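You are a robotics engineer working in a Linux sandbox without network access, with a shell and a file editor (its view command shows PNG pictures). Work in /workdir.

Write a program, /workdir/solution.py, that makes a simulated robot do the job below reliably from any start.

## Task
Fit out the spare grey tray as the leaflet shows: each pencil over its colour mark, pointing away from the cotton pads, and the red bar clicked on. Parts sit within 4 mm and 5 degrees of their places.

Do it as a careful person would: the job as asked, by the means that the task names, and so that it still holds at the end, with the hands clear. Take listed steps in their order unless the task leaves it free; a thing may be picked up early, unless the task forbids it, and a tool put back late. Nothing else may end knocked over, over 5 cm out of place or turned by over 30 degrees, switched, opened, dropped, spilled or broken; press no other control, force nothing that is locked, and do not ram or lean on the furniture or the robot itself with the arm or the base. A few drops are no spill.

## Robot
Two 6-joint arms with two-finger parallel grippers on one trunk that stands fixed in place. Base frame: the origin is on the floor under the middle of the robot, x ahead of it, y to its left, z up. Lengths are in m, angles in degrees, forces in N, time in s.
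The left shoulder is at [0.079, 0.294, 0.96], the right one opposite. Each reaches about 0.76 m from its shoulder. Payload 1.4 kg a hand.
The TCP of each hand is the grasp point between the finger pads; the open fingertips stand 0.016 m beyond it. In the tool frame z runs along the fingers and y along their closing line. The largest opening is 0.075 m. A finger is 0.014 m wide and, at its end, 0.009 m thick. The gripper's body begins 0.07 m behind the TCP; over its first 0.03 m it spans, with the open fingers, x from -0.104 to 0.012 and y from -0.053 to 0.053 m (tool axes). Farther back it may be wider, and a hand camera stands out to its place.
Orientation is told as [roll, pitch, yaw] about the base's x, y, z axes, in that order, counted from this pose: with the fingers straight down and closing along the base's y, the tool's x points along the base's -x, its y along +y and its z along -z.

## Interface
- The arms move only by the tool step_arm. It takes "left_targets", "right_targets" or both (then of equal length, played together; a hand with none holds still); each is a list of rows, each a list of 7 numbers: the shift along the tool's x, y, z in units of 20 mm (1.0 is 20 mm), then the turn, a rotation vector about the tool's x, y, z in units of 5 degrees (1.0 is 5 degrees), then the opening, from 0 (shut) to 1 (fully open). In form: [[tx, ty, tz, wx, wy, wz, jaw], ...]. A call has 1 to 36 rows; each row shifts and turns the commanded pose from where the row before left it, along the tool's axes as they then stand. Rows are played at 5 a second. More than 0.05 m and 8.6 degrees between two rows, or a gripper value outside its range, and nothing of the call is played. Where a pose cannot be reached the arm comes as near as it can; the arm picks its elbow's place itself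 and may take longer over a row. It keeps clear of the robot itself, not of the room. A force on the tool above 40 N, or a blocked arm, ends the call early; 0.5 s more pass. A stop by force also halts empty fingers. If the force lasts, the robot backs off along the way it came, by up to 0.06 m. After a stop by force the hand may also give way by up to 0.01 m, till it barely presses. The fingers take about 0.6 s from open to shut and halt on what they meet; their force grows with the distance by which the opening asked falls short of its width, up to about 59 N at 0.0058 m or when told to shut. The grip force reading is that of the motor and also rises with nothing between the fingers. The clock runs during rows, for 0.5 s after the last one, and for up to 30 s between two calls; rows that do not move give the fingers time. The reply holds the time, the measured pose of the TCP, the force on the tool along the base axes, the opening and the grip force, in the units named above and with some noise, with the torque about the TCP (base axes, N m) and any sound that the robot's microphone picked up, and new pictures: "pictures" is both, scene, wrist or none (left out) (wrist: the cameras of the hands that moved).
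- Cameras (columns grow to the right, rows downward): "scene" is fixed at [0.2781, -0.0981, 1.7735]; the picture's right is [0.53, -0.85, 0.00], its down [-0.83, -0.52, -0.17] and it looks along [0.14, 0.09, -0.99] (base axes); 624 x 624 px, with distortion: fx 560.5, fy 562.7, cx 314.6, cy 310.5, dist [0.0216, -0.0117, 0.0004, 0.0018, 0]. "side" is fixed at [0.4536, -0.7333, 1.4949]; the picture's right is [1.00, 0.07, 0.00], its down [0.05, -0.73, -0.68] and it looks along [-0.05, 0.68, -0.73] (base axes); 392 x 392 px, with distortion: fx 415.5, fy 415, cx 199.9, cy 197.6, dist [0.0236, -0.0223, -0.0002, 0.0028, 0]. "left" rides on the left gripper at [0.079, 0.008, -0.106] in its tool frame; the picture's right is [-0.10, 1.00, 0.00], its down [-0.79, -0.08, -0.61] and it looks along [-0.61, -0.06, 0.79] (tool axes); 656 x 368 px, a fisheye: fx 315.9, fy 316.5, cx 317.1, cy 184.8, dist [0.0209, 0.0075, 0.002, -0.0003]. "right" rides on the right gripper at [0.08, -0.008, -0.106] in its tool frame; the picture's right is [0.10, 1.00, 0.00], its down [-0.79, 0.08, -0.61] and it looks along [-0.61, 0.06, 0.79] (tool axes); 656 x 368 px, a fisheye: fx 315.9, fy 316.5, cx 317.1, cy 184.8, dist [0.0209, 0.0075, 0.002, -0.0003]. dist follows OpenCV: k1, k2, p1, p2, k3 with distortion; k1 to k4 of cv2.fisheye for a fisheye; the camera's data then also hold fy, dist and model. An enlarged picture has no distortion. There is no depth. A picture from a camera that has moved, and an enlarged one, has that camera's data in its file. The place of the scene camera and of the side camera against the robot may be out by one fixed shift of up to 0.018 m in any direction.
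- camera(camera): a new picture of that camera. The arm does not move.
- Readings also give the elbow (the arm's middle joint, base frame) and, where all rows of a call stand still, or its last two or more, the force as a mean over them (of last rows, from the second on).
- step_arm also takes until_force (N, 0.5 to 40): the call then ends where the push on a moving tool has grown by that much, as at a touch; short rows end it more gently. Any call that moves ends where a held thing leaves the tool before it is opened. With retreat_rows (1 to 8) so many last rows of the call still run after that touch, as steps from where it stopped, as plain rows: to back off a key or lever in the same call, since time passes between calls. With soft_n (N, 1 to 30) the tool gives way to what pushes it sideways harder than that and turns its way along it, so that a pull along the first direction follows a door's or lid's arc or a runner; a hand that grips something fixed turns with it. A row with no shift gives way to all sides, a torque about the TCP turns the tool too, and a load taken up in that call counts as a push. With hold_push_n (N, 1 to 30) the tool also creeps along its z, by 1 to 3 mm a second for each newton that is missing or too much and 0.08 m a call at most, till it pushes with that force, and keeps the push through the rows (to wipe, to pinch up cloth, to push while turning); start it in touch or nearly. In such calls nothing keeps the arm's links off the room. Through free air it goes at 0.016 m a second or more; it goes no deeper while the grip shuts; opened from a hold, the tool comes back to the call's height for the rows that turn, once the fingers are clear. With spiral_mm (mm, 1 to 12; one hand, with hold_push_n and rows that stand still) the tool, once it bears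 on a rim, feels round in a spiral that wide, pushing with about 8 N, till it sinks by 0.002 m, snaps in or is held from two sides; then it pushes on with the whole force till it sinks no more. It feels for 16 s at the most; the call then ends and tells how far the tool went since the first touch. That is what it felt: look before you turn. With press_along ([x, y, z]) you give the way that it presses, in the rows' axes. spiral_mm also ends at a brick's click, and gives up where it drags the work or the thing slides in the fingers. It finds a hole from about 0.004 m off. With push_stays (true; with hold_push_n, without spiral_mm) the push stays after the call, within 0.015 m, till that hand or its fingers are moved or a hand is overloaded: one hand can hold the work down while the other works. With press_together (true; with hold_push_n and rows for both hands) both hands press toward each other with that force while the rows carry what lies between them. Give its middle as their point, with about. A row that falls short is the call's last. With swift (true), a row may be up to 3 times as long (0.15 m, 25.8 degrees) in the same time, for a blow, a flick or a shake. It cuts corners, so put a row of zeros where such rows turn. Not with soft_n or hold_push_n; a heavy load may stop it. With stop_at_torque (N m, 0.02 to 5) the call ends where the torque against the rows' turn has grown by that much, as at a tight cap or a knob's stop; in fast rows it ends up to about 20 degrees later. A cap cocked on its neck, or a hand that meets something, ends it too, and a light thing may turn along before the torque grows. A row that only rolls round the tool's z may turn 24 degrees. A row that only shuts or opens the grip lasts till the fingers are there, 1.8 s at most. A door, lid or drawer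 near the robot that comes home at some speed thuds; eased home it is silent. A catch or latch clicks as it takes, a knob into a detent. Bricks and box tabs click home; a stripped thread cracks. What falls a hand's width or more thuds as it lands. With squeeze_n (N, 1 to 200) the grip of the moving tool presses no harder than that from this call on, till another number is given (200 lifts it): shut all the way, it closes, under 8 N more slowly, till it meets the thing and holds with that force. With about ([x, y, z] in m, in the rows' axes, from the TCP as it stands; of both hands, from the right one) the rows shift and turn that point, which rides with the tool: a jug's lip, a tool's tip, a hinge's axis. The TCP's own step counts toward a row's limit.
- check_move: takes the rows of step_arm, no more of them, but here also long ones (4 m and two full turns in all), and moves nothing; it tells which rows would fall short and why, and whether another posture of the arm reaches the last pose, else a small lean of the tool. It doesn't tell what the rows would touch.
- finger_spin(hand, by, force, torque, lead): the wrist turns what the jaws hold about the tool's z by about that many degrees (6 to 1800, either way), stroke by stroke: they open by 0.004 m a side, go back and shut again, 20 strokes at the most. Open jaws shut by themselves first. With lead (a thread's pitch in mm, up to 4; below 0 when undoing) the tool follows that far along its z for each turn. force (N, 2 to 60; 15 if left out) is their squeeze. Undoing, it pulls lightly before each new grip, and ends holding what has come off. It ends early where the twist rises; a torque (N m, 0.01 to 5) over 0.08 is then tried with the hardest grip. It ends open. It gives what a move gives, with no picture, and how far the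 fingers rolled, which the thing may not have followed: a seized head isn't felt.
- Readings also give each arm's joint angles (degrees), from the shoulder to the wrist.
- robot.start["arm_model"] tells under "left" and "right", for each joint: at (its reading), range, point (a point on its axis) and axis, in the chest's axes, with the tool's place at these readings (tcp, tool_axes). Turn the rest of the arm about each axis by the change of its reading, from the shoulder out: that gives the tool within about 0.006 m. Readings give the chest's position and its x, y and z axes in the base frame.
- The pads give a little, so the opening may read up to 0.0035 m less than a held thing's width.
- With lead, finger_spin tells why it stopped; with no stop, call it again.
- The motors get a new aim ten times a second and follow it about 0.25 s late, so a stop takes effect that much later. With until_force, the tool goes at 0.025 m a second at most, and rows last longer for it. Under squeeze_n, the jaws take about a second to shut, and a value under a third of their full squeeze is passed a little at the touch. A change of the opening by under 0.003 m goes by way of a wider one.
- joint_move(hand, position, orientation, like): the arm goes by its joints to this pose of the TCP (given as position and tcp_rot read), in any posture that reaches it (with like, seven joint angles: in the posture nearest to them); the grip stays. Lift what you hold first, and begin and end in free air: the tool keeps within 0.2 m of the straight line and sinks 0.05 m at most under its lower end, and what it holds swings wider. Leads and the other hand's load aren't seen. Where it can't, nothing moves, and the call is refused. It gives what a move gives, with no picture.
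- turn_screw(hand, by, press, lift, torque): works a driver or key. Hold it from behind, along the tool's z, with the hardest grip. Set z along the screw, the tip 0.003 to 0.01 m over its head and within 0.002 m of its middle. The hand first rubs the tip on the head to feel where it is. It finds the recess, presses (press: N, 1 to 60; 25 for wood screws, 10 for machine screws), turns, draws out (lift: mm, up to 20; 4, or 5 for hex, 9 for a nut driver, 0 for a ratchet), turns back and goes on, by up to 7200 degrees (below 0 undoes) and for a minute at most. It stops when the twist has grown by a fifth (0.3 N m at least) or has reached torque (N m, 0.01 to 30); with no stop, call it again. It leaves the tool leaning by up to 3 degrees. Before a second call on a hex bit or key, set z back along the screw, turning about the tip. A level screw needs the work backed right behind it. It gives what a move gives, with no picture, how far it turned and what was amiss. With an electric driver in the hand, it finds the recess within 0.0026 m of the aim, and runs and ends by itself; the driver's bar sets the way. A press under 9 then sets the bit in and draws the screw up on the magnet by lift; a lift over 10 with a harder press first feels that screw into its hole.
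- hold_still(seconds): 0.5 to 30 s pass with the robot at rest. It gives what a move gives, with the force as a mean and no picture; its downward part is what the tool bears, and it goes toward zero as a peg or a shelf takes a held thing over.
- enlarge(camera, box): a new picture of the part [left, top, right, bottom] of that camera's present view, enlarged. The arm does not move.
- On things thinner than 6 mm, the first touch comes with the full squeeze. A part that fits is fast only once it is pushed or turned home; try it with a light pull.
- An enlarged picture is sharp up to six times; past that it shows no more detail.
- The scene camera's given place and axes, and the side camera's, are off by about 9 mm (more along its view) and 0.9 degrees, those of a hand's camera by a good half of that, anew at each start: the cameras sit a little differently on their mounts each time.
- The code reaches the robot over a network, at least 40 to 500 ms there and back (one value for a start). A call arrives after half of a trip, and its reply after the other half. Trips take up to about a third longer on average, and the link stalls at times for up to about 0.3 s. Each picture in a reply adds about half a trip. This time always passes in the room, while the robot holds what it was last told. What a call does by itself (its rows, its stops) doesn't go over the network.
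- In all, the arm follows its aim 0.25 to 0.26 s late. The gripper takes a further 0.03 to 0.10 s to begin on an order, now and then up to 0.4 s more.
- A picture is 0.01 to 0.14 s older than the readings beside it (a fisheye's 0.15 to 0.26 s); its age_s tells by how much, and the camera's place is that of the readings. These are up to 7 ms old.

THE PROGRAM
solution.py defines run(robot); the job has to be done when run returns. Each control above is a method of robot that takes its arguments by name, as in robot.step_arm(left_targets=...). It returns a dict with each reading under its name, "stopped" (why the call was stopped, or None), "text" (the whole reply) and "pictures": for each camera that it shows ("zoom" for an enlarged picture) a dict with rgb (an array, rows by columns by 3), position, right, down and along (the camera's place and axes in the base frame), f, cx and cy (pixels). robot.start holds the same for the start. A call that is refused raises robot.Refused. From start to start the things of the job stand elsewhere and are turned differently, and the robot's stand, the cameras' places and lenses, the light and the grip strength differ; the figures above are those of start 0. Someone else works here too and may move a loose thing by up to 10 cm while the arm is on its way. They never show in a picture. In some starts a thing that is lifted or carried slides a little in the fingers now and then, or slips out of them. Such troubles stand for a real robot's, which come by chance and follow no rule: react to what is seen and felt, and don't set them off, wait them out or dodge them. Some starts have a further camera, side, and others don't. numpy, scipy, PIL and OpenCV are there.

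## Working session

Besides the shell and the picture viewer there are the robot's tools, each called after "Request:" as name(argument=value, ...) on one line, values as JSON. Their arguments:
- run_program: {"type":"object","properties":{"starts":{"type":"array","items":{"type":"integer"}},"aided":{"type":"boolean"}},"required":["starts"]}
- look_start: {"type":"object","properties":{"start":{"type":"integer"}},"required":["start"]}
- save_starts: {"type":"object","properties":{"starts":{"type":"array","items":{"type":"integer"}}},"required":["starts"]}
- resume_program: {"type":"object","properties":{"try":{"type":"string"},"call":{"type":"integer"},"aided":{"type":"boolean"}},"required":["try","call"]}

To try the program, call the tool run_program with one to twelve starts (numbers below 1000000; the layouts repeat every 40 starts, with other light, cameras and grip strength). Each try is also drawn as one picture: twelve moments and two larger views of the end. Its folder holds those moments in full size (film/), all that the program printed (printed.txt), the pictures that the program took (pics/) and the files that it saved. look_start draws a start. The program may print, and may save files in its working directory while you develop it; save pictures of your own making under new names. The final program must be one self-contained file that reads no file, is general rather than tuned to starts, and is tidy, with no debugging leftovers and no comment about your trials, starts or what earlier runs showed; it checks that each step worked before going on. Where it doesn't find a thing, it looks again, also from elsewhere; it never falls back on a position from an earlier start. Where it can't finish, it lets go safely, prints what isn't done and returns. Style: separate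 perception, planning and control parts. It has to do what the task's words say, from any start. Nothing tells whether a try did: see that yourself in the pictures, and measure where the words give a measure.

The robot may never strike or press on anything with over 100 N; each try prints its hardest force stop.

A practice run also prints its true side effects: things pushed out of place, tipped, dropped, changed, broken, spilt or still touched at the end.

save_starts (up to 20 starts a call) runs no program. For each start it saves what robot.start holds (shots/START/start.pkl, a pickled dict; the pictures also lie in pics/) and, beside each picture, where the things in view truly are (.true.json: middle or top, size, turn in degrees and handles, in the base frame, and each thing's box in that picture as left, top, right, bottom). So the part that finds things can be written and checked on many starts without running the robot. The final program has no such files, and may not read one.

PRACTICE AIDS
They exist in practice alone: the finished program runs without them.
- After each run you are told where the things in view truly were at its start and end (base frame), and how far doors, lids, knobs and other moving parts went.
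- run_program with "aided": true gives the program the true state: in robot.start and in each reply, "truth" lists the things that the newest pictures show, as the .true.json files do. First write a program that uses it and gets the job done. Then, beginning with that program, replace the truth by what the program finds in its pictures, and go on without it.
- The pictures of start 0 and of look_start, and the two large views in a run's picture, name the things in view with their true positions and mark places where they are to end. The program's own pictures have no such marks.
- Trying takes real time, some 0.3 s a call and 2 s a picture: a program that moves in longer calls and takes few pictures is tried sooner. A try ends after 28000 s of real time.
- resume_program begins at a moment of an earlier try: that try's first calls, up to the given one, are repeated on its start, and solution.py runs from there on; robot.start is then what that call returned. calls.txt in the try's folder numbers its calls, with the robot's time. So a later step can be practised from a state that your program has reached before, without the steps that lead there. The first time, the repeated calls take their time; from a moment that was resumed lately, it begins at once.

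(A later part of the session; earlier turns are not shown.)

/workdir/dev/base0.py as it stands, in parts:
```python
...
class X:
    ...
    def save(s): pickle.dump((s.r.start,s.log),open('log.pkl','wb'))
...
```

```bash
cd /workdir && ls runs/042_start133 runs/042_start133/pics | head -80; cat src/33_find.py
```

```text
runs/042_start133:
calls.txt
film
film.png
o014.jpg
o016.jpg
o018.jpg
o020.jpg
o022.jpg
o027.jpg
o029.jpg
o031.jpg
o033.jpg
o035.jpg
o047.jpg
o049.jpg
o061.jpg
o063.jpg
o075.jpg
o077.jpg
o089.jpg
o091.jpg
o098.jpg
o120.jpg
o122.jpg
out.txt
pics
plans.pkl
printed.txt
rec.pkl
sights.pkl
solution.py

runs/042_start133/pics:
000_left.json
000_left.png
000_right.json
000_right.png
000_scene.json
000_scene.png
000_side.json
000_side.png
006_scene.json
006_scene.png
007_zoom.json
007_zoom.png
008_zoom.json
008_zoom.png
009_zoom.json
009_zoom.png
010_zoom.json
010_zoom.png
011_zoom.json
011_zoom.png
012_zoom.json
012_zoom.png
016_left.json
016_left.png
019_left.json
019_left.png
021_left.json
021_left.png
024_left.json
024_left.png
026_left.json
026_left.png
033_right.json
033_right.png
036_right.json
036_right.png
038_right.json
038_right.png
041_right.json
041_right.png
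043_right.json
043_right.png
047_scene.json
047_scene.png
048_zoom.json
048_zoom.png
def chroma(tones):
    """The hue and saturation of log colours as a point in a plane; grey lies at its origin."""
    r, g, b = np.moveaxis(np.exp(tones - TONES["table"]), -1, 0)
    return np.stack([(r - g) * 2.1, (r + g - 2 * b) * 1.2], -1) / (r + g + b)[..., None]


def likeness(tones, expected, shading=0.0):
    """How well log colours match (0 to 1) a colour that may be up to `shading` darker, or shine if it is dark."""
    wanted = chroma(expected)
    error, vivid = chroma(tones) - wanted, np.linalg.norm(wanted, axis=-1)
    radial = (error * unit(wanted)).sum(-1)
    aside = (error ** 2).sum(-1) - radial ** 2
    level = np.log(np.exp(expected).sum(-1))
    light = np.log(np.exp(tones).sum(-1)) - level
    light = light - np.clip(light, -shading, np.maximum(SHEEN - level, 0))
    return np.exp(-0.5 * (aside / (0.05 + 0.08 * vivid) ** 2 + (radial / (0.06 + 0.25 * vivid)) ** 2
                          + (light / (0.14 + 0.3 * vivid)) ** 2))


def render(solids, eye, rays):
    """What rays meet: its expected log colour, its range, and whether its colour is known."""
    index, ranges, normals = cast(solids, eye, rays)
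    names = np.array([s.material for s in solids] + [UNKNOWN])[index]
    known = names != UNKNOWN
    expected = np.zeros((len(names), 3))
    if known.any():
        expected[known] = tone_of(names[known], normals[known])
    return expected, ranges, known


def first_edge(colours):
    """The place, as a fractional index, of the first marked change in a row of colours."""
    change = np.linalg.norm(np.gradient(colours, axis=0), axis=1)
    peak = np.flatnonzero((change >= ndimage.maximum_filter1d(change, 5)) & (change > 0.5 * change.max()))[0]
    near = np.arange(max(peak - 3, 0), min(peak + 4, len(change)))
    return np.average(near, weights=np.maximum(change[near] - 0.6 * change[peak], 1e-9))


def paint_end(view, part, t, scenery, tint, side):
    """Where a pencil's paint ends, near the blunt end (`side` -1) or the point (1) of a pose.

    Gives how far along the pencil that is from where it is expected, the variance of this, and
    how much more what follows looks like bare wood than like the scenery; None if it does not show.
    Glints on the paint, and the coloured core in the blunt end's face, are passed over.
    """
    step, eye = 0.25, view.pose[:3, 3]
    outward = np.arange(-30, 32, step)
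    local_eye = carry(inverse(t), eye)
    facing = unit(local_eye * [0, 1, 1])
    line = (PAINT[side > 0] + side * outward)[:, None] * X_AXIS + PENCIL_RADIUS * facing
    points = carry(t, line + np.array([0, -1.0, 1.0])[:, None, None] * np.cross(X_AXIS, facing))
    pixels = view.project(points)
    tones = view.sample(pixels).mean(0) - tint
    behind, ranges, known = render(scenery, eye, unit(points[0] - eye))
    shown = view.shows(pixels[0]) & (ranges > np.linalg.norm(points[0] - eye, axis=1) - 1)
    hues, nominal = chroma(tones), chroma(TONES[part.material])
    painted = shown & (outward < 0) & (np.linalg.norm(hues - nominal, axis=1) < 0.5 * np.linalg.norm(nominal))
    if painted.sum() < 16:
        return None
    slant = (local_eye - line[len(line) // 2]) @ X_AXIS / ((local_eye - line[0]) @ facing)
    foreign = np.linalg.norm(hues - np.median(hues[painted], 0), axis=1) / np.linalg.norm(nominal)
    core, glint = 5 * max(-slant, 0) * (side < 0), 6
    foreign = ndimage.grey_closing(np.where(shown, np.minimum(foreign, 0.7), 0.7), int(core / step) + 1)
    foreign = ndimage.uniform_filter1d(ndimage.grey_opening(foreign, int(glint / step) + 1) * shown, 13)
    rise = np.roll(foreign, -8) - np.roll(ndimage.maximum_filter1d(foreign, 101, origin=50), 8)
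    rise[~ndimage.binary_erosion(shown, iterations=14)] = 0
    if rise.max() < 0.2:
        return None
    k = (rise >= ndimage.maximum_filter1d(rise, 13).clip(max(0.2, rise.max() / 2))).argmax()
    edge = outward[k - 14] + step * first_edge(ndimage.gaussian_filter1d(np.exp(tones), 1.0, axis=0)[k - 14:k + 8])
    bare = np.flatnonzero(shown & (np.abs(outward - outward[k] - 4.5) < 3))
    wood = likeness(tones[bare], TONES["cedar"], 0.4) - np.where(known, likeness(tones, behind, 0.25), 0.4)[bare]
    pixel = step / np.linalg.norm(pixels[0, k + 1] - pixels[0, k])
    return side * edge, 0.1 + pixel ** 2 / 2 + slant ** 2, wood.mean()


def along_paint(view, part, t, scenery, tint, held):
    """The motion along a pencil, and end for end unless it is held, that fits a pose to its paint; None if unseen."""
    ends = {side: paint_end(view, part, t, scenery, tint, side) for side in (-1, 1)}
    rows = [(side, *end) for side, end in ends.items() if end]
    if not rows:
        return None
    sides, slides, variances, wood = np.transpose(rows)
    slide = np.average(slides, weights=1 / variances) if np.ptp(slides) < 8 else slides[variances.argmin()]
    return shift(slide + sum(PAINT)) @ turn(Z_AXIS, 180) if sides @ wood < -0.45 and not held else shift(slide)


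class Evidence:
    """Weighs the colours that a view shows around a spot for and against a body lying there."""

    def __init__(self, view, scenery, solids, body_pose):
        self.eye = view.pose[:3, 3]
        corners = np.vstack([s.corners for s in solids])
        half = np.abs(corners).max(0)
        half[1:] = half[1:].max()
        grid = np.array(list(itertools.product(np.linspace(-1, 1, 9), (-1, 1), (-1, 1))))
        outline = view.project(carry(body_pose, grid * (half + [25, 12, 12])))
        region = np.zeros(view.size[::-1], np.uint8)
        cv2.fillConvexPoly(region, cv2.convexHull(np.int32(outline.clip(-3000, 3000))), 1)
        stride = int(math.sqrt(region.sum() / 5000)) + 1
        pixels = np.argwhere(region[::stride, ::stride])[:, ::-1] * float(stride)
        pixels = pixels[view.shows(pixels)]
        self.rays = view.rays(pixels)
        self.tones = view.tone[np.int32(pixels[:, 1]), np.int32(pixels[:, 0])]
        expected, self.ranges, known = render(scenery, self.eye, self.rays)
        ground = known & ~np.isfinite(cast(placed(solids, body_pose), self.eye, self.rays)[1])
        self.tint = np.median((self.tones - expected)[ground], 0) if ground.sum() > 20 else np.zeros(3)
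        self.tones = self.tones - self.tint
        self.without = np.where(known, likeness(self.tones, expected, 0.25), 0.4)

    def gain(self, solids, body_pose):
        """How much better the colours are explained with the body: in all, and per pixel of it."""
        expected, ranges, known = render(placed(solids, body_pose), self.eye, self.rays)
        shown = known & (ranges < self.ranges + 1)
        gains = (likeness(self.tones, expected + 0.1, 0.3) - self.without)[shown]
        return gains.sum(), gains.sum() / (len(gains) + 5)


class Sighting:
    """A part's pose fitted in a view, with how well the picture bears it out.

    With `ranging` off, the picture is not trusted for the part's distance from the camera.
    A sighting is `clear`, `likely`, `ruled_out`, or none of these where the picture shows too little.
    """

    def __init__(self, view, part, guess, covariance, scenery, evidence, ranging):
        values, vectors = np.linalg.eigh(covariance)
        spread = vectors * np.sqrt(values.clip(1e-6))
        eye = carry(inverse(guess), view.pose[:3, 3])
        away = np.zeros(6)
        if not ranging:
            seen = Outline(view, part.solids, guess, scenery).points
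            away[:3] = 4 * unit(unit(seen - eye).sum(0))
        reach = min(22.0, 3 + 6 * view.focal[0] / np.linalg.norm(eye))
        fit = Fit([view], part.solids, guess, np.column_stack([spread, away]), scenery, reach)
        self.pose, self.share, self.covariance = guess @ nudge(spread @ fit.state[:6]), fit.share, covariance
        self.doubt = spread @ np.linalg.inv(fit.information)[:6, :6] @ spread.T
        self.gain, self.mean_gain = evidence.gain(part.solids, fit.pose)
        usual = (1 + 0.15 * guess[2, 2]) * (0.6 if guess[2, 2] < -0.5 else 1)
        self.merit = max(self.gain, 0.1) * self.share ** 2 * usual
        self.support = self.share * (self.mean_gain + 0.1) * min(fit.count / 45, 1)
        self.clear = fit.count > 25 and self.share > 0.75
        self.likely = (fit.count > (2 if self.mean_gain > 0.4 else 12)
                       and self.share > (0.45 if self.mean_gain > 0.12 else 0.62 if self.mean_gain > -0.15 else 0.8))
        self.ruled_out = not self.likely and (self.mean_gain < -0.15 or fit.missed > 6 and self.share < 0.4)


def sight(view, part, guesses, scenery, loyal=True, held=False):
    """The best sighting of a part out of some guesses, each a pose and its covariance.

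    When `loyal`, a likely sighting from the first guess gives way only to a clearly better one.
    """
    evidence = Evidence(view, scenery, part.solids, guesses[0][0])
    first, *others = (Sighting(view, part, *guess, scenery, evidence, not held) for guess in guesses)
    if loyal and first.likely:
        others = [s for s in others if any(s.gain > gain * max(first.gain, 10) and s.merit > merit * first.merit
                                           for gain, merit in ((1.1, 1.15), (1.0, 1.4)))]
    best = max([first] + others, key=lambda s: s.merit)
    if part.kind == "pencil":
        motion = along_paint(view, part, best.pose, scenery, evidence.tint, held)
        best.clear = False
        if motion is not None:
            pinned = np.diag([0.05, 1, 1, 1, 1, 1]) @ adjoint(pose(motion[:3, :3]))
            covariance = pinned @ best.covariance @ pinned.T
            best = Sighting(view, part, best.pose @ motion, covariance, scenery, evidence, not held)
    return best


class Survey:
    """The work area as some views from one place show it, searched for parts by their colours."""

    CELL, HEIGHT = 1.5, 6.0

    def __init__(self, views, world, blinds=()):
        self.views, self.world, self.blinds = views, world, list(blinds)
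        self.xs, self.ys = np.arange(*WORK_X, self.CELL), np.arange(*WORK_Y, self.CELL)
        self.tones = np.zeros((len(self.ys), len(self.xs), 3), np.float32)
        self.shown = np.zeros(self.tones.shape[:2], bool)
        for view in sorted(views, key=lambda v: v.focal[0]):
            tones, shown = overhead(view, np.eye(4), self.xs, self.ys, self.HEIGHT, silhouette(view, self.blinds))
            self.tones[shown] = tones[shown]
            self.shown |= shown
        solids = world.solids()
        index = self._paint(solids)
        names = np.array([s.material for s in solids] + [UNKNOWN])[index]
        error = self.tones - np.array([TONES.get(s.material, TONES["wall"]) for s in solids])[index]
        ground = self.shown & np.isin(names, GROUNDS)
        if ground.any():
            cast_off = np.median(error[ground], 0)
            light = (error - cast_off).mean(2)
            ground &= np.abs(error - cast_off - light[..., None]).max(2) < 0.08
            field = np.zeros_like(light)
            for limit in (0.5, 0.2):
                weight = np.float32(ground & (np.abs(light - field) < limit))
                field = cv2.blur(weight * light, (75, 75)) / (cv2.blur(weight, (75, 75)) + 0.02)
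            self.tones -= np.float32(cast_off + field[..., None])

    def _paint(self, solids):
        """Which solid covers each cell, as seen from the camera (-1: none)."""
        eye = self.views[0].pose[:3, 3]
        index = np.full(self.shown.shape, -1, np.int32)
        for i in np.argsort([s.corners[:, 2].max() for s in solids]):
            offsets = solids[i].corners - eye
            flat = eye[:2] + offsets[:, :2] * (self.HEIGHT - eye[2]) / np.minimum(offsets[:, 2:], -5)
            cells = np.int32((flat - [self.xs[0], self.ys[0]]) / self.CELL * 4).clip(-30000, 30000)
            cv2.fillConvexPoly(index, cv2.convexHull(cells), int(i), shift=2)
        return index

    def lines(self, part, count):
        """Level poses along which the part's colour shows, likeliest first."""
        solids = self.world.solids(part)
        index = self._paint(solids)
        expected = np.array([TONES.get(s.material, TONES["wall"]) for s in solids] + [np.zeros(3)])[index]
        plain = np.array([s.material in GROUNDS for s in solids] + [False])[index]
        behind = np.where(plain, likeness(self.tones, expected, 0.1), likeness(self.tones, expected, 0.6))
        pale = part.material in ("pads", "divider")
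        own = likeness(self.tones, TONES[part.material] + 0.05, 0.1 if pale else 0.55)
        alike = np.array([s.material == part.material for s in solids] + [False])[index]
        colour = np.float32(self.shown * ~ndimage.binary_dilation(alike) * own ** 2 / (own + behind + 0.02))
        length, narrow, wide = 2 * part.half[0], 2 * part.half[1:].min(), 2 * part.half[1:].max()
        inner = (length * 0.95, wide * 0.9 if pale or part.kind == "block" else narrow)
        sizes = [tuple(int(v / self.CELL / 2) * 2 + 1 for v in size)
                 for size in (inner, (length + 12, wide + 14), (length + 24, wide + 26))]
        hollow = np.prod(sizes[1]) / np.prod(sizes[2])
        side = int(np.hypot(*colour.shape))
        peaks = []
        for yaw in np.arange(0, 180, 2.0 if length > 100 else 5.0):
            warp = cv2.getRotationMatrix2D((colour.shape[1] / 2, colour.shape[0] / 2), yaw, 1)
            warp[:, 2] += (side - np.array(colour.shape[::-1])) / 2
            turned = cv2.warpAffine(colour, warp, (side, side))
            body, near, far = (cv2.blur(turned, size) for size in sizes)
            score = body - (far - hollow * near) / (1 - hollow)
            for _ in range(2):
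                _, best, _, spot = cv2.minMaxLoc(score)
                cv2.circle(score, spot, int(20 / self.CELL), -1, -1)
                cell = cv2.invertAffineTransform(warp) @ [*spot, 1]
                peaks.append((best, cell * self.CELL + [self.xs[0], self.ys[0]], yaw))
        chosen = []
        for score, spot, yaw in sorted(peaks, key=lambda p: -p[0]):
            offsets = [np.abs((spot - c[:2, 3]) @ c[:2, :2]) for c in chosen]
            if score > 0.15 and all(x > length / 2 or y > wide / 2 + 8 for x, y in offsets):
                chosen.append(shift(*spot, self.HEIGHT) @ turn(Z_AXIS, yaw))
        return chosen[:count]

    def best_view(self, t):
        def merit(view):
            pixel = view.project(t[:3, 3])
            return min(np.r_[pixel, view.size - pixel].min(), 110) * math.sqrt(view.focal[0])
        return max(self.views, key=merit)

    def examine(self, part, guesses):
        """The best fit of a part out of some level poses that it may lie in."""
        lying = [self.world.lying(part, level) for level in guesses] + part.homed(guesses[0])
        return sight(self.best_view(guesses[0]), part, lying, self.world.solids(part) + self.blinds, loyal=False)

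    def along(self, part, line):
        """Level poses in which a part would show its colour along a line."""
        eye = self.views[0].pose[:3, 3]
        guesses = []
        for lie in part.lies():
            level = line @ lie
            height = self.world.resting(part, level)[2, 3]
            level[:3, 3] = eye + (line[:3, 3] - eye) * (height - eye[2]) / (self.HEIGHT - eye[2])
            guesses.append(level @ shift(9.0 if part.kind == "pencil" else 0.0))
        return guesses

    def in_store(self, part):
        """The part's pose if it lies in the rack or stands in its holder."""
        if part.kind == "pencil":
            rows = np.abs(self.ys - RACK_Y) < 70
            own = likeness(self.tones[rows], TONES[part.material] + 0.05, 0.55) * self.shown[rows]
            eye = self.views[0].pose[:3, 3]
            seen_at = eye[0] + (RACK_X - eye[0]) * (self.HEIGHT - eye[2]) / (RACK_Z - eye[2])
            x = RACK_X[np.interp(seen_at, self.xs, ndimage.uniform_filter1d(own.mean(0), 3)).argmax()]
            sighting = self.examine(part, [shift(x, RACK_Y) @ turn(Z_AXIS, a) for a in (-90, 90)])
            return sighting if sighting.share > 0.7 and sighting.mean_gain > 0.25 else None
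        if part.material == "divider":
            sighting = self.examine(part, [shift(*DIVIDER_STAND)])
            return sighting if sighting.likely else None
        return None

    def find(self, part):
        """The part's likeliest pose; None if nothing looks enough like it."""
        sightings = []
        for line in self.lines(part, 3):
            sighting = self.examine(part, self.along(part, line))
            on_table = sighting.pose[0, 3] > WORK_X[0]
            if on_table and sighting.share > 0.45 and sighting.mean_gain > (0.0 if sighting.share > 0.85 else 0.17):
                sightings.append(sighting)
                if sighting.support > 0.45:
                    break
        best = max(sightings, key=lambda s: s.support, default=None)
        if best and len(part.repeats):
            other = self.examine(part, [levelled(best.pose) @ shift(slide) for slide in part.repeats])
            best = other if other.likely and other.merit > 1.1 * best.merit else best
        return best
```

```bash
cd /workdir && cat src/34_lookout.py src/21_parts.py
```

```text
class Lookout:
    """Takes pictures, and keeps the world and the hands' models true to what they show."""

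    TILES = ((40, -280), (40, 0), (40, 280), (250, -260), (250, 0), (250, 260))
    SEARCH_CENTRE = shift(330, 0, BOARD_HEIGHT)

    def __init__(self, robot, world):
        self.robot, self.world = robot, world
        self.cameras = [name for name in ("scene", "side") if name in robot.start["pictures"]]
        self.board = None

    def survey(self, camera):
        """The work area as a fixed camera shows it; None if the board cannot be made out."""
        whole = View(self.robot.camera(camera=camera)["pictures"][camera])
        known = self.board is not None
        whole.pose = inverse(self.board if known else self.SEARCH_CENTRE) @ whole.given
        solids, spread = self.world.board + self.world.tray, np.diag([20, 20, 20, 1.2, 1.2, 1.2]) ** 2
        blinds = placed(CHEST, whole.pose @ inverse(whole.given))
        believed = whole.pose
        for yaw, reach in [(6, 100)] * known + [(30, 400)]:
            whole.pose = believed
            guesses = match_board(whole, solids, range(-yaw, yaw + 1, 3), reach, blinds)
            fix = max((CameraFix([whole], solids, guess, spread, reach=10) for guess in guesses), key=lambda f: f.count)
            if fix.share > 0.35:
                break
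        else:
            return None
        whole.pose = fix.pose
        tiles = [self._zoom(camera, whole, spot) for spot in self.TILES]
        whole.pose = CameraFix(tiles, solids, fix.pose, spread / 9, reach=8).pose
        board = whole.given @ inverse(whole.pose)
        self.board = self.board if known else board
        return Survey(tiles + [whole], self.world, placed(CHEST, inverse(board)))

    def _zoom(self, camera, whole, spot):
        half = whole.size[0] * 0.185
        middle = np.clip(whole.project(np.array([*spot, 0.0])), half, whole.size - half)
        corners = [int(v) for v in np.r_[middle - half, middle + half]]
        return View(self.robot.enlarge(camera=camera, box=corners)["pictures"]["zoom"])

    def locate(self, survey, parts):
        """Looks for parts in a survey. Each takes the pose found; those not found lose theirs."""
        for part in parts:
            part.pose = None
        for part in reversed(parts):
            sighting = survey.in_store(part)
            part.seated = sighting is not None
            sighting = sighting or survey.find(part)
            part.pose = sighting and part.upright(sighting.pose)

    def look(self, arm, others, without):
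        """A picture from a hand's camera, which also corrects that hand's model.

        `others` are further solids that may hide things; `without` is a part not to rely on.
        """
        view, model, world = arm.picture(), arm.model, self.world
        marks = world.board + world.tray + world.shapes(lambda part: part.seated and part is not without)
        loose = world.shapes(lambda part: not part.seated or part is without)
        guess, doubt, chest = view.pose, model.doubt(), placed(CHEST, model.base)
        riders = (placed(hand_mask(arm.opening) + arm.load, inverse(model.mount))
                  + placed(loose + others + chest, inverse(guess)))
        reach = 5 + 3 * math.sqrt(4 * np.trace(doubt[:3, :3]) + 30 * np.trace(doubt[3:, 3:]))
        fix = CameraFix([view], marks, guess, doubt, riders, min(reach, 30))
        if fix.share < 0.72 and (reach > 30 or fix.missed > 60):
            view.pose = guess
            guesses = match_board(view, marks, range(-12, 13, 3), 110, placed(riders, guess))[:2]
            guesses += [shift(x, y) @ guess for x, y in ((0, 30), (0, -30), (20, 0), (-20, 0))]
            fixes = [CameraFix([view], marks, other, model.doubt(loose=True), riders, 25) for other in guesses]
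            better = [f for f in fixes if f.share > max(fix.share + 0.12, 0.68) and f.count > 120]
            if better:
                fix = max(better, key=lambda f: f.share)
                model.loosen()
        view.fixed = fix.share > (0.68 if reach > 30 else 0.56) and fix.count > 25
        view.at_odds = not view.fixed and fix.missed > 100
        if view.fixed:
            model.correct(fix.pose, fix.information)
        view.pose, view.hand = model.camera(), placed(hand_mask(arm.opening), model.tool()) + chest
        return view

    def track(self, view, part):
        """Finds a part anew in a hand's view, near where it was or else anywhere. Tells whether it is found."""
        world, sighting = self.world, None
        if part.pose is not None:
            guesses = [(part.pose, lying_spread(part.pose, 3, *((0.4, 0.4) if part.seated else (0.9, 1.3)), 2))]
            if not part.seated:
                slides = (0, -7, 7, *part.repeats)
                guesses += [world.lying(part, levelled(part.pose) @ shift(slide)) for slide in slides]
                guesses += part.homed(part.pose)
            sighting = sight(view, part, guesses, world.solids(part) + view.hand)
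        if sighting is None or not sighting.likely:
            sighting = Survey([view], world, view.hand).find(part)
            part.seated = part.seated and sighting is None
        if sighting is not None:
            part.pose = part.upright(sighting.pose)
        return sighting is not None

    def pin_down(self, views, part):
        """Takes note of how views from two sides show a part that may lie anyhow at about its pose."""
        world, line = self.world, shift(*part.pose[:3, 3]) @ turn(Z_AXIS, heading(part.pose[:3, 0]))
        rolls = part.rolls + ((45, -45) if part.kind in ("wall", "bar") else ())
        guesses = [part.pose] + [guess for guess, _ in part.homed(part.pose)]
        guesses += [world.resting(part, line @ turn(X_AXIS, roll)) for roll in rolls]
        scenes = [(view, world.solids(part) + view.hand) for view in views]
        scenes = [(view, scenery, Evidence(view, scenery, part.solids, part.pose)) for view, scenery in scenes]
        best = 0.0
        for guess in guesses:
            covariance, sightings = np.diag([4, 4, 5, 12 * (part.kind != "pencil"), 5, 4]) ** 2, []
            for view, scenery, evidence in scenes * 2:
                sightings.append(Sighting(view, part, guess, covariance, scenery, evidence, True))
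                guess, covariance = sightings[-1].pose, sightings[-1].doubt + covariance / 16
            first, second = sightings[-2:]
            if first.likely and second.likely and first.merit * second.merit > best:
                best, part.pose = first.merit * second.merit, part.upright(guess)

    def in_hand(self, view, arm):
        """The tool's pose on the part that a hand holds, as its view shows it; None if the part is not there."""
        pads = shift(z=FINGERTIP - 4)
        spread = np.diag([1.5, 0.4, 1.2, 1.0, 1.2, 0.8]) ** 2
        slides = (0,) if arm.part.kind == "pencil" else (0, -5, 5, *arm.part.repeats[:2])
        holds = [shift(slide) @ arm.grasp.hold @ pads for slide in slides]
        guesses = [(arm.pose @ pads @ inverse(hold), adjoint(hold) @ spread @ adjoint(hold).T) for hold in holds]
        sighting = sight(view, arm.part, guesses, self.world.solids() + view.hand, held=True)
        if sighting.likely:
            return inverse(sighting.pose) @ arm.pose
        return None if sighting.ruled_out else arm.grasp.hold

    def offered(self, view, giver, where):
        """The pose of a part that the other hand holds near `where`; None if it is not there."""
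        fingers = placed(hand_mask(giver.opening), where @ giver.grasp.hold)
        spread = np.diag([3.0, 3.0, 3.0, 1.5, 1.5, 1.5]) ** 2
        guesses = [(where @ shift(0, y), spread) for y in (0, 6, -6)]
        guesses += [(where @ shift(slide), spread) for slide in giver.part.repeats[:2]]
        sighting = sight(view, giver.part, guesses, self.world.solids() + view.hand + fingers, held=True)
        if sighting.likely:
            return sighting.pose
        return None if sighting.ruled_out else where

    def in_place(self, view, part, earlier=None):
        """The sighting of a part that should sit in its place, but may have caught on something.

        How a block is tilted shows only with an `earlier` sighting from another side.
        """
        spread = (2.0, 6.0) if part.kind == "block" else (0.6, 1.0)
        guesses = [(part.goal, lying_spread(part.goal, 2, *spread, 2))]
        if part.kind == "block" and earlier and earlier.likely:
            guesses = [(earlier.pose, earlier.doubt + lying_spread(earlier.pose, 0.5, 0.5, 1.0, 0.5))]
        offsets = ((-10, 0), (9, 0)) if part.kind == "pencil" else ((-6, 0), (6, 0), (0, -4), (0, 4))
        guesses += [self.world.lying(part, part.goal @ shift(x, y)) for x, y in offsets]
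        sighting = sight(view, part, guesses, self.world.solids(part) + view.hand)
        ray = (sighting.pose - view.pose)[:3, 3]
        sighting.pose = shift(*ray * max(part.goal[2, 3] - sighting.pose[2, 3], 0) / ray[2]) @ sighting.pose
        return sighting
class Part:
    """A thing to fit: its shape, its place in the tray, and where it is believed to be.

    `rolls` are the turns about its long axis in which it can lie, `twins` the turns that leave it
    looking the same, `repeats` the shifts along it that nearly do, and `bite` how far below its top
    the fingertips take it. It is `seated` while notches or slots hold it true. It has no `pose` while
    it is held or lost. `tried` lists the grasps that it has been taken with. It is `fitted` once it
    has been seen in its place, or else `left` as near to it as it can be brought.
    """

    TOLERANCE = np.array([3.3, 4.5])

    def __init__(self, name, kind, material, solids, goal, rolls, twins, bite):
        self.name, self.kind, self.material, self.solids = name, kind, material, solids
        self.goal, self.rolls, self.twins, self.bite = goal, rolls, twins, bite
        self.points = wire(solids, 4.0)
        self.half = np.abs(self.points).max(0)
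        self.repeats = PITCH * np.array([-1, 1, -2, 2] if material == "rest" else [])
        self.pose, self.tried = None, []
        self.seated = self.fitted = self.left = False

    def lies(self):
        """The ways in which it can lie along a given line."""
        ends = (0, 180) if self.kind == "pencil" else (0,)
        return [turn(Z_AXIS, end) @ turn(X_AXIS, roll) for end in ends for roll in self.rolls]

    def upright(self, t):
        """The same pose, named so that the part's z points as far up as it can."""
        if self.kind == "pencil":
            return t @ turn(X_AXIS, math.degrees(math.atan2(-t[2, 1], t[2, 2])))
        return max((t @ twin for twin in self.twins), key=lambda p: round(p[2, 2], 3))

    def sits(self, t, leniency=1.0):
        """Tells whether a pose is near enough to the part's place, below which it cannot truly be."""
        if t is None:
            return False
        t = shift(z=max(self.goal[2, 3] - t[2, 3], 0)) @ self.upright(t)
        return any(np.all(gap(self.goal, t @ twin) < leniency * self.TOLERANCE) for twin in self.twins)

    def homed(self, t):
        """The guess, if it is worth one, that a wall seen at about a pose has dropped into its slots."""
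        offset = inverse(self.goal) @ t
        near = np.hypot(*offset[:2, 3]) < 25 and abs(offset[0, 0]) > 0.95
        return [(self.goal, lying_spread(self.goal, 1.5, 0.6, 1.0, 1.0))] if near and self.kind == "wall" else []

    def seen_at(self, t):
        """Takes note of the pose that the part shows in at its place, or that it does not (None)."""
        self.fitted = self.sits(t)
        self.seated = self.fitted and self.kind != "block"
        self.pose = self.pose if t is None else self.upright(t)
        if self.seated:
            self.pose = self.goal @ shift(carry(inverse(self.goal), t[:3, 3])[0] * (self.kind == "pencil"))


def parts_in_order():
    """The parts in the order of the leaflet's steps."""
    reversible = [np.eye(4), turn(Z_AXIS, 180)]
    even = reversible + [turn(X_AXIS, 180), turn(Y_AXIS, 180)]
    any_roll = (0, 90, -90, 180)
    parts = [Part("divider", "wall", "divider", block((132.6, 3, 26), "divider"),
                  shift(0, DIVIDER_Y, FLOOR_Z + 13), (0, 90), even, 11.5)]
    parts += [Part(name + " pencil rest", "wall", "rest", rest_solids(), shift(0, y, FLOOR_Z + 8.8),
                   any_roll, reversible, 14.5) for name, y in zip(("first", "second"), REST_Y)]
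    parts += [Part(colour + " pencil", "pencil", colour, pencil_solids(colour),
                   shift(mark_x(colour), PENCIL_Y, 19.7) @ turn(Z_AXIS, -90), (0,), [np.eye(4)], 7.3)
              for colour in reversed(COLOURS)]
    parts.append(Part("cotton pads", "block", "pads", pads_solids(),
                      shift(27.5, 97, FLOOR_Z + 12.2) @ turn(Z_AXIS, 90), (0, 90), even, 14.0))
    parts += [Part(name, "block", name, block((55.6, 23.6, 14.8), name), shift(-35, y, FLOOR_Z + 7.2),
                   (0, 90), even, 6.5) for name, y in (("green eraser", 76.5), ("pink eraser", 120.5))]
    parts.append(Part("red bar", "bar", "bar", bar_solids(), shift(0, BAR_Y, 33.1), any_roll, reversible, 8.0))
    return parts


class World:
    """The board with all that is known to lie on it or beside it."""

    def __init__(self):
        self.board, self.tray, self.parts = board_solids(), tray_solids(), parts_in_order()

    def shapes(self, wanted):
        """The solids of the wanted ones among the parts that lie at a known place."""
        return [s for p in self.parts if p.pose is not None and wanted(p) for s in placed(p.solids, p.pose)]

    def solids(self, without=None):
        return self.board + self.tray + self.shapes(lambda part: part is not without)

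    def obstacles(self, without=None):
        """What a hand has to keep clear of. The fingertips may just touch the ground."""
        return [s.at(shift(z=-2.5)) if s.material in GROUNDS else s for s in self.solids(without) + surroundings()]

    def resting(self, part, level):
        """The pose in which a part, let down from a level pose, comes to lie on what is under it."""
        along, across = level[:3, 0], np.cross(Z_AXIS, level[:3, 0])
        width = np.abs(across @ level[:3, :3]) @ part.half
        u, v = (a.ravel() for a in np.meshgrid(np.linspace(-1, 1, 61) * (part.half[0] - 0.7),
                                               np.array([-1, 0, 1]) * max(width - 1.2, 0.3)))
        offsets = u[:, None] * along + v[:, None] * across
        over = turn(along, 180)
        belly = height_at(placed(part.solids, over @ pose(level[:3, :3])), carry(over, offsets))
        solids, points = self.solids(part), level[:3, 3] + offsets
        leeway = (-0.7, 0.7) if part.kind == "pencil" else (-2, -1, 0, 1, 2)
        ground = np.min([height_at(solids, points + side * across) for side in leeway], 0)
        needed = (np.maximum(ground, TABLE_Z) + belly).clip(-100)
        answer = linprog([1, 1, 1, 0.3 * width, 0.3 * width], -np.column_stack([np.ones_like(u), u, -u, v, -v]),
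                         -needed, bounds=[(None, None)] + [(0, 0.5)] * 4).x
        pitch, roll = np.arctan([answer[1] - answer[2], answer[3] - answer[4]])
        rotation = rotation_of(along * roll * (width > 10) - across * pitch)
        return pose(rotation @ level[:3, :3], [*level[:2, 3], answer[0]])

    def lying(self, part, level):
        """Where a part lies near a level pose, and how unsure that is (in the part's frame)."""
        guess = self.resting(part, level)
        covariance = lying_spread(guess, 4, 0.9, 1.3, 3)
        for x, y in ((5, 0), (-5, 0), (0, 4), (0, -4)):
            other = self.resting(part, shift(*(x * level[:3, 0] + y * np.cross(Z_AXIS, level[:3, 0]))) @ level)
            other[:2, 3] = guess[:2, 3]
            step = step_of(inverse(guess) @ other)
            covariance += np.outer(step, step) / 4
        return guess, covariance


def lying_spread(t, level, height, tilt, yaw):
    """The covariance, in its own frame, of a part that lies at pose `t`."""
    axes = np.kron(np.eye(2), t[:3, :3].T)
    return axes @ np.diag(np.array([level, level, height, tilt, tilt, yaw]) ** 2) @ axes.T


def height_at(solids, points):
    """The height of the topmost solid over each point; minus infinity where there is none."""
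    eye = np.r_[points[:, :2].mean(0), 1e6]
    rays = unit(points * [1, 1, 0] - eye)
    return eye[2] + cast(solids, eye, rays)[1] * rays[:, 2]
```

```bash
cd /workdir && python -c "
from PIL import Image
a=Image.open('runs/042_start133/pics/006_scene.png').convert('RGB');b=Image.open('runs/042_start133/pics/008_zoom.png').convert('RGB')
c=Image.open('runs/042_start133/o047.jpg');d=Image.open('runs/042_start133/o049.jpg');e=Image.open('runs/042_start133/o091.jpg');f=Image.open('runs/042_start133/o098.jpg')
print(a.size,b.size,c.size)
W=Image.new('RGB',(1320,624+740))
W.paste(a,(0,0));W.paste(b.resize((624,624)),(660,0))
for i,x in enumerate((c,d,e,f)): W.paste(x.resize((656,368)),((i%2)*660,624+(i//2)*370))
W.save('/tmp/v.png')"; cat src/20_model.py | sed -n 1,165p
```

```text
(624, 624) (624, 624) (984, 552)
# ======================================================================
# Models: the board, the tray, the parts and the hand
#
# The board's frame has its origin on the board under the tray's middle, x across the tray
# (from the red mark to the pink one), y along it (from the marks to the pads) and z up.
# A part's frame has its origin in the part's middle, x along it and z up as it is to sit.
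# ======================================================================

UNKNOWN = "unknown"
COLOURS = ("red", "orange", "yellow", "green", "turquoise", "blue", "purple", "pink")
TONES = {name: np.log(np.array(rgb) + 8.0) for name, rgb in {
    "wood": (165, 140, 95), "table": (163, 157, 136), "backdrop": (150, 140, 115),
    "floor": (101, 91, 74), "wall": (100, 93, 79), "rim": (127, 122, 109), "rail": (130, 100, 65),
    "red": (188, 54, 49), "orange": (230, 114, 38), "yellow": (235, 197, 40),
    "green": (78, 161, 59), "turquoise": (49, 163, 145), "blue": (54, 79, 157),
    "purple": (124, 66, 128), "pink": (240, 145, 160), "cedar": (228, 165, 110),
    "divider": (212, 202, 172), "rest": (54, 51, 44), "bar": (172, 60, 47),
    "pads": (220, 210, 181), "pink eraser": (220, 129, 112), "green eraser": (120, 165, 111),
    "band": (205, 155, 80), "finger": (65, 61, 52)}.items()}
SIDE_SHADE, SHEEN = 0.5, math.log(240)
GROUNDS = ("wood", "table", "floor")
CREASED = ("rail", "wall", "divider", "pads", "pink eraser", "green eraser")

BOARD_HEIGHT, CHEST_FRONT = 748.0, 160.0
BOARD_X, BOARD_Y, TABLE_Z = (-85, 255), (-305, 375), -8.0
WORK_X, WORK_Y = (-120, 345), (-410, 480)
DRAG_X, DRAG_Y = (-95, 305), (-385, 530)
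FLOOR_Z, RIB_Z, RIM_Z = 4.1, 10.0, 30.0
TRAY_HALF = (67.0, 151.0)
PITCH = 15.5
DIVIDER_Y, REST_Y, BAR_Y, PENCIL_Y = 38.5, (-5.0, -105.0), -55.0, -58.0
RACK_X, RACK_Y, RACK_Z = -48.0 + 38.0 * np.arange(8), 275.0, 18.8
DIVIDER_STAND = (175.0, 120.0)
PENCIL_RADIUS, PAINT = 3.55, (-87.5, 69.0)
FINGERTIP, FULL_OPENING = 16.0, 75.0
CHEST = [box((-200, CHEST_FRONT), (-430, 430), (845, 919), UNKNOWN, False)]  # in the base frame


def rod(axis, span, centre, radii, material, sides=12, sharp=True):
    angles = np.arange(sides) * 2 * np.pi / sides
    return Solid([np.insert(np.array(centre) + r * np.array([math.cos(a), math.sin(a)]), axis, s)
                  for a in angles for s, r in zip(span, radii)], material, sharp)


def notched(span, notches, depth, heights, width, material):
    """A rail along x with V notches in its top."""
    low, high = heights
    solids = [box(span, width, (low, high - depth), material)]
    for a, b in zip([None] + list(notches), list(notches) + [None]):
        left = [(span[0], high - depth), (span[0], high)] if a is None else [(a, high - depth), (a + depth, high)]
        right = [(span[1], high - depth), (span[1], high)] if b is None else [(b, high - depth), (b - depth, high)]
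        solids.append(prism(left + right, 1, width, material))
    return solids


def mark_x(colour):
    return (COLOURS.index(colour) - 3.5) * PITCH


def board_solids():
    solids = [box(BOARD_X, BOARD_Y, (TABLE_Z, 0), "wood"),
              box(WORK_X, (-400, 600), (-40, TABLE_Z), "table", False)]
    for s in (-1, 1):
        for t in (-1, 1):
            solids.append(box((s * 71, s * 77), (t * 135, t * 161), (0, 7), "rail"))
            solids.append(box((s * 51, s * 77), (t * 155, t * 161), (0, 7), "rail"))
        for y, half, top in ((-10, 3.4, 5.5), (55, 3.4, 5.5), (DIVIDER_STAND[1], 1.9, 8.2)):
            solids.append(box((145, 205), (y + s * half, y + s * (half + 4)), (0, top), "rail"))
    for y in (RACK_Y - 45, RACK_Y + 45):
        solids += notched((-65, 235), RACK_X, 7, (0, 20.8), (y - 4, y + 4), "rail")
    return solids


def tray_solids():
    wx, wy = TRAY_HALF
    solids = [box((-wx, wx), (-wy, wy), (0, FLOOR_Z), "floor", False)]
    for colour in COLOURS:
        x = (mark_x(colour) - 4, mark_x(colour) + 4)
        solids.append(box(x, (-146, -122), (FLOOR_Z, FLOOR_Z + 0.1), colour))
        solids.append(box(x, (-wy, -wy + 0.3), (5, 27), colour))
    for s in (-1, 1):
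        solids.append(box((s * wx, s * (wx + 2.1)), (-149, 149), (0, 28.5), "wall"))
        solids.append(box((-65, 65), (s * wy, s * (wy + 2)), (0, 28.5), "wall"))
        solids.append(rod(1, (-149, 149), (s * 68.65, 28.9), (1.3, 1.3), "rim"))
        solids.append(rod(0, (-65, 65), (s * 152.6, 28.9), (1.3, 1.3), "rim"))
        for t in (-1, 1):
            solids.append(box((s * 65, s * 70.3), (t * 149, t * 154.3), (0, 30.3), UNKNOWN, False))
            solids.append(box((s * 69, s * 73), (BAR_Y + t * 7.7, BAR_Y + t * 10.7), (16, 30), UNKNOWN, False))
        for y, half, top in ((DIVIDER_Y, 5, 28), (REST_Y[0], 6.4, 20), (REST_Y[1], 6.4, 20)):
            solids.append(box((s * 62, s * wx), (y - half, y + half), (0, top), UNKNOWN, False))
    ribs = [((x - 1.5, x + 1.5), (52, 142)) for x in (-2.5, 1.9, 53.1)]
    ribs += [((-60, -10), (y - 1.5, y + 1.5)) for y in (61, 91.7, 105.3, 135.7)]
    return solids + [box(x, y, (0, RIB_Z), "wall", False) for x, y in ribs]


def surroundings():
    """What the hand must keep clear of besides: the table top and the leaning leaflet."""
    return [box((-400, 700), (-700, 900), (-60, TABLE_Z), "table", False),
            prism([(345, TABLE_Z), (520, 327), (600, 327), (600, TABLE_Z)], 1, (-450, 420), UNKNOWN, False)]


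def block(size, material):
    return [box(*((-s / 2, s / 2) for s in size), material)]


def pads_solids():
    return block((95.2, 43.2, 24.4), "pads") + block((2.5, 44, 25), "band")


def pencil_solids(colour):
    r = PENCIL_RADIUS
    return [rod(0, PAINT, (0, 0), (r, r), colour, 16),
            rod(0, (PAINT[1], 81), (0, 0), (r, 1.6), "cedar", 8),
            rod(0, (81, 87.3), (0, 0), (1.6, 0.3), colour, 8)]


def rest_solids():
    return notched((-66.3, 66.3), [mark_x(c) for c in COLOURS], 6.9, (-8.8, 8.8), (-3, 3), "rest")


def bar_solids():
    solids = [box((-73.5, 73.5), (-7, 7), (-3.1, -0.6), "bar"),
              box((-24, 24), (-4, 4), (-0.6, 11.4), "bar"),
              box((-58.7, 58.7), (-5, 5), (-9.3, -3.1), "bar")]
    return solids + [prism([(s * 73.5, -3.1), (s * 70.6, -3.1), (s * 70.6, -9.5), (s * 72.5, -11.4),
                            (s * 73.5, -11.4)], 1, (-7, 7), "bar") for s in (-1, 1)]


def finger_solids(opening, material="finger"):
    """The two fingers in the tool's frame."""
    sections = [(FINGERTIP, 6.5, -6.5, 0.1, 2.95, 2.95), (-11.1, 6.4, -28.5, 0.78, 7.9, 4.0),
                (-50.0, 7.0, -65.7, 4.2, 24.0, 10.0)]
    return [Solid([(x, side * (opening / 2 + y), z) for z, front, back, inner, outer, rear in pair
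                   for x, y in ((front, inner), (back, inner), (front, outer), (back, rear))], material)
            for side in (-1, 1) for pair in (sections[:2], sections[1:])]


def hand_solids(opening):
    """The room that a hand takes up, in the tool's frame: its fingers, in steps from the tips, and all the rest."""
    fingers = [box((back, 7), (side * opening / 2, side * (opening / 2 + thickness)), z, UNKNOWN)
               for z, back, thickness in (((2.5, FINGERTIP), -7, 9), ((-14, 2.5), -30.5, 9.5),
                                          ((-35, -14), -51, 18), ((-70, -35), -88, 25)) for side in (-1, 1)]
    body = [box((-104, 12), (-53, 53), (-100, -70), UNKNOWN), box((-85, 0), (-40, 40), (-250, -100), UNKNOWN),
            box((0, 70), (-14, 14), (-130, -104), UNKNOWN), box((64, 96), (-24, 24), (-126, -92), UNKNOWN)]
    return fingers, body


@functools.lru_cache(maxsize=None)
def hand_points(opening):
    """Points on the fingers and on the rest of a hand, for an opening in whole millimetres."""
    fingers, body = hand_solids(opening)
    steps = [points[points[:, 2] == points[:, 2].max()] for points in (wire([s], 2.5) for s in fingers[2:])]
    backs = [np.linspace((x, side * (opening / 2 + 9.5), -12), (x, side * (opening / 2 + 25), -50), 15)
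             for x in (7, -12, -30) for side in (-1, 1)]
    return np.vstack([wire(fingers[:2], 3.0), *steps, *backs]), wire(body, 14)


def hand_mask(opening):
    """What of the hand may hide things from its camera, with a margin."""
    solids = [box((-104, 16), (-opening / 2 - 30, opening / 2 + 30), (-75, -49), UNKNOWN, False),
              box((-104, 16), (-56, 56), (-130, -62), UNKNOWN, False)]
    for finger in finger_solids(opening):
        grown = finger.corners[:, None] + 0.8 * np.array(list(itertools.product((-1, 1), repeat=3)))
        solids.append(Solid(grown.reshape(-1, 3), UNKNOWN, False))
    return solids
```

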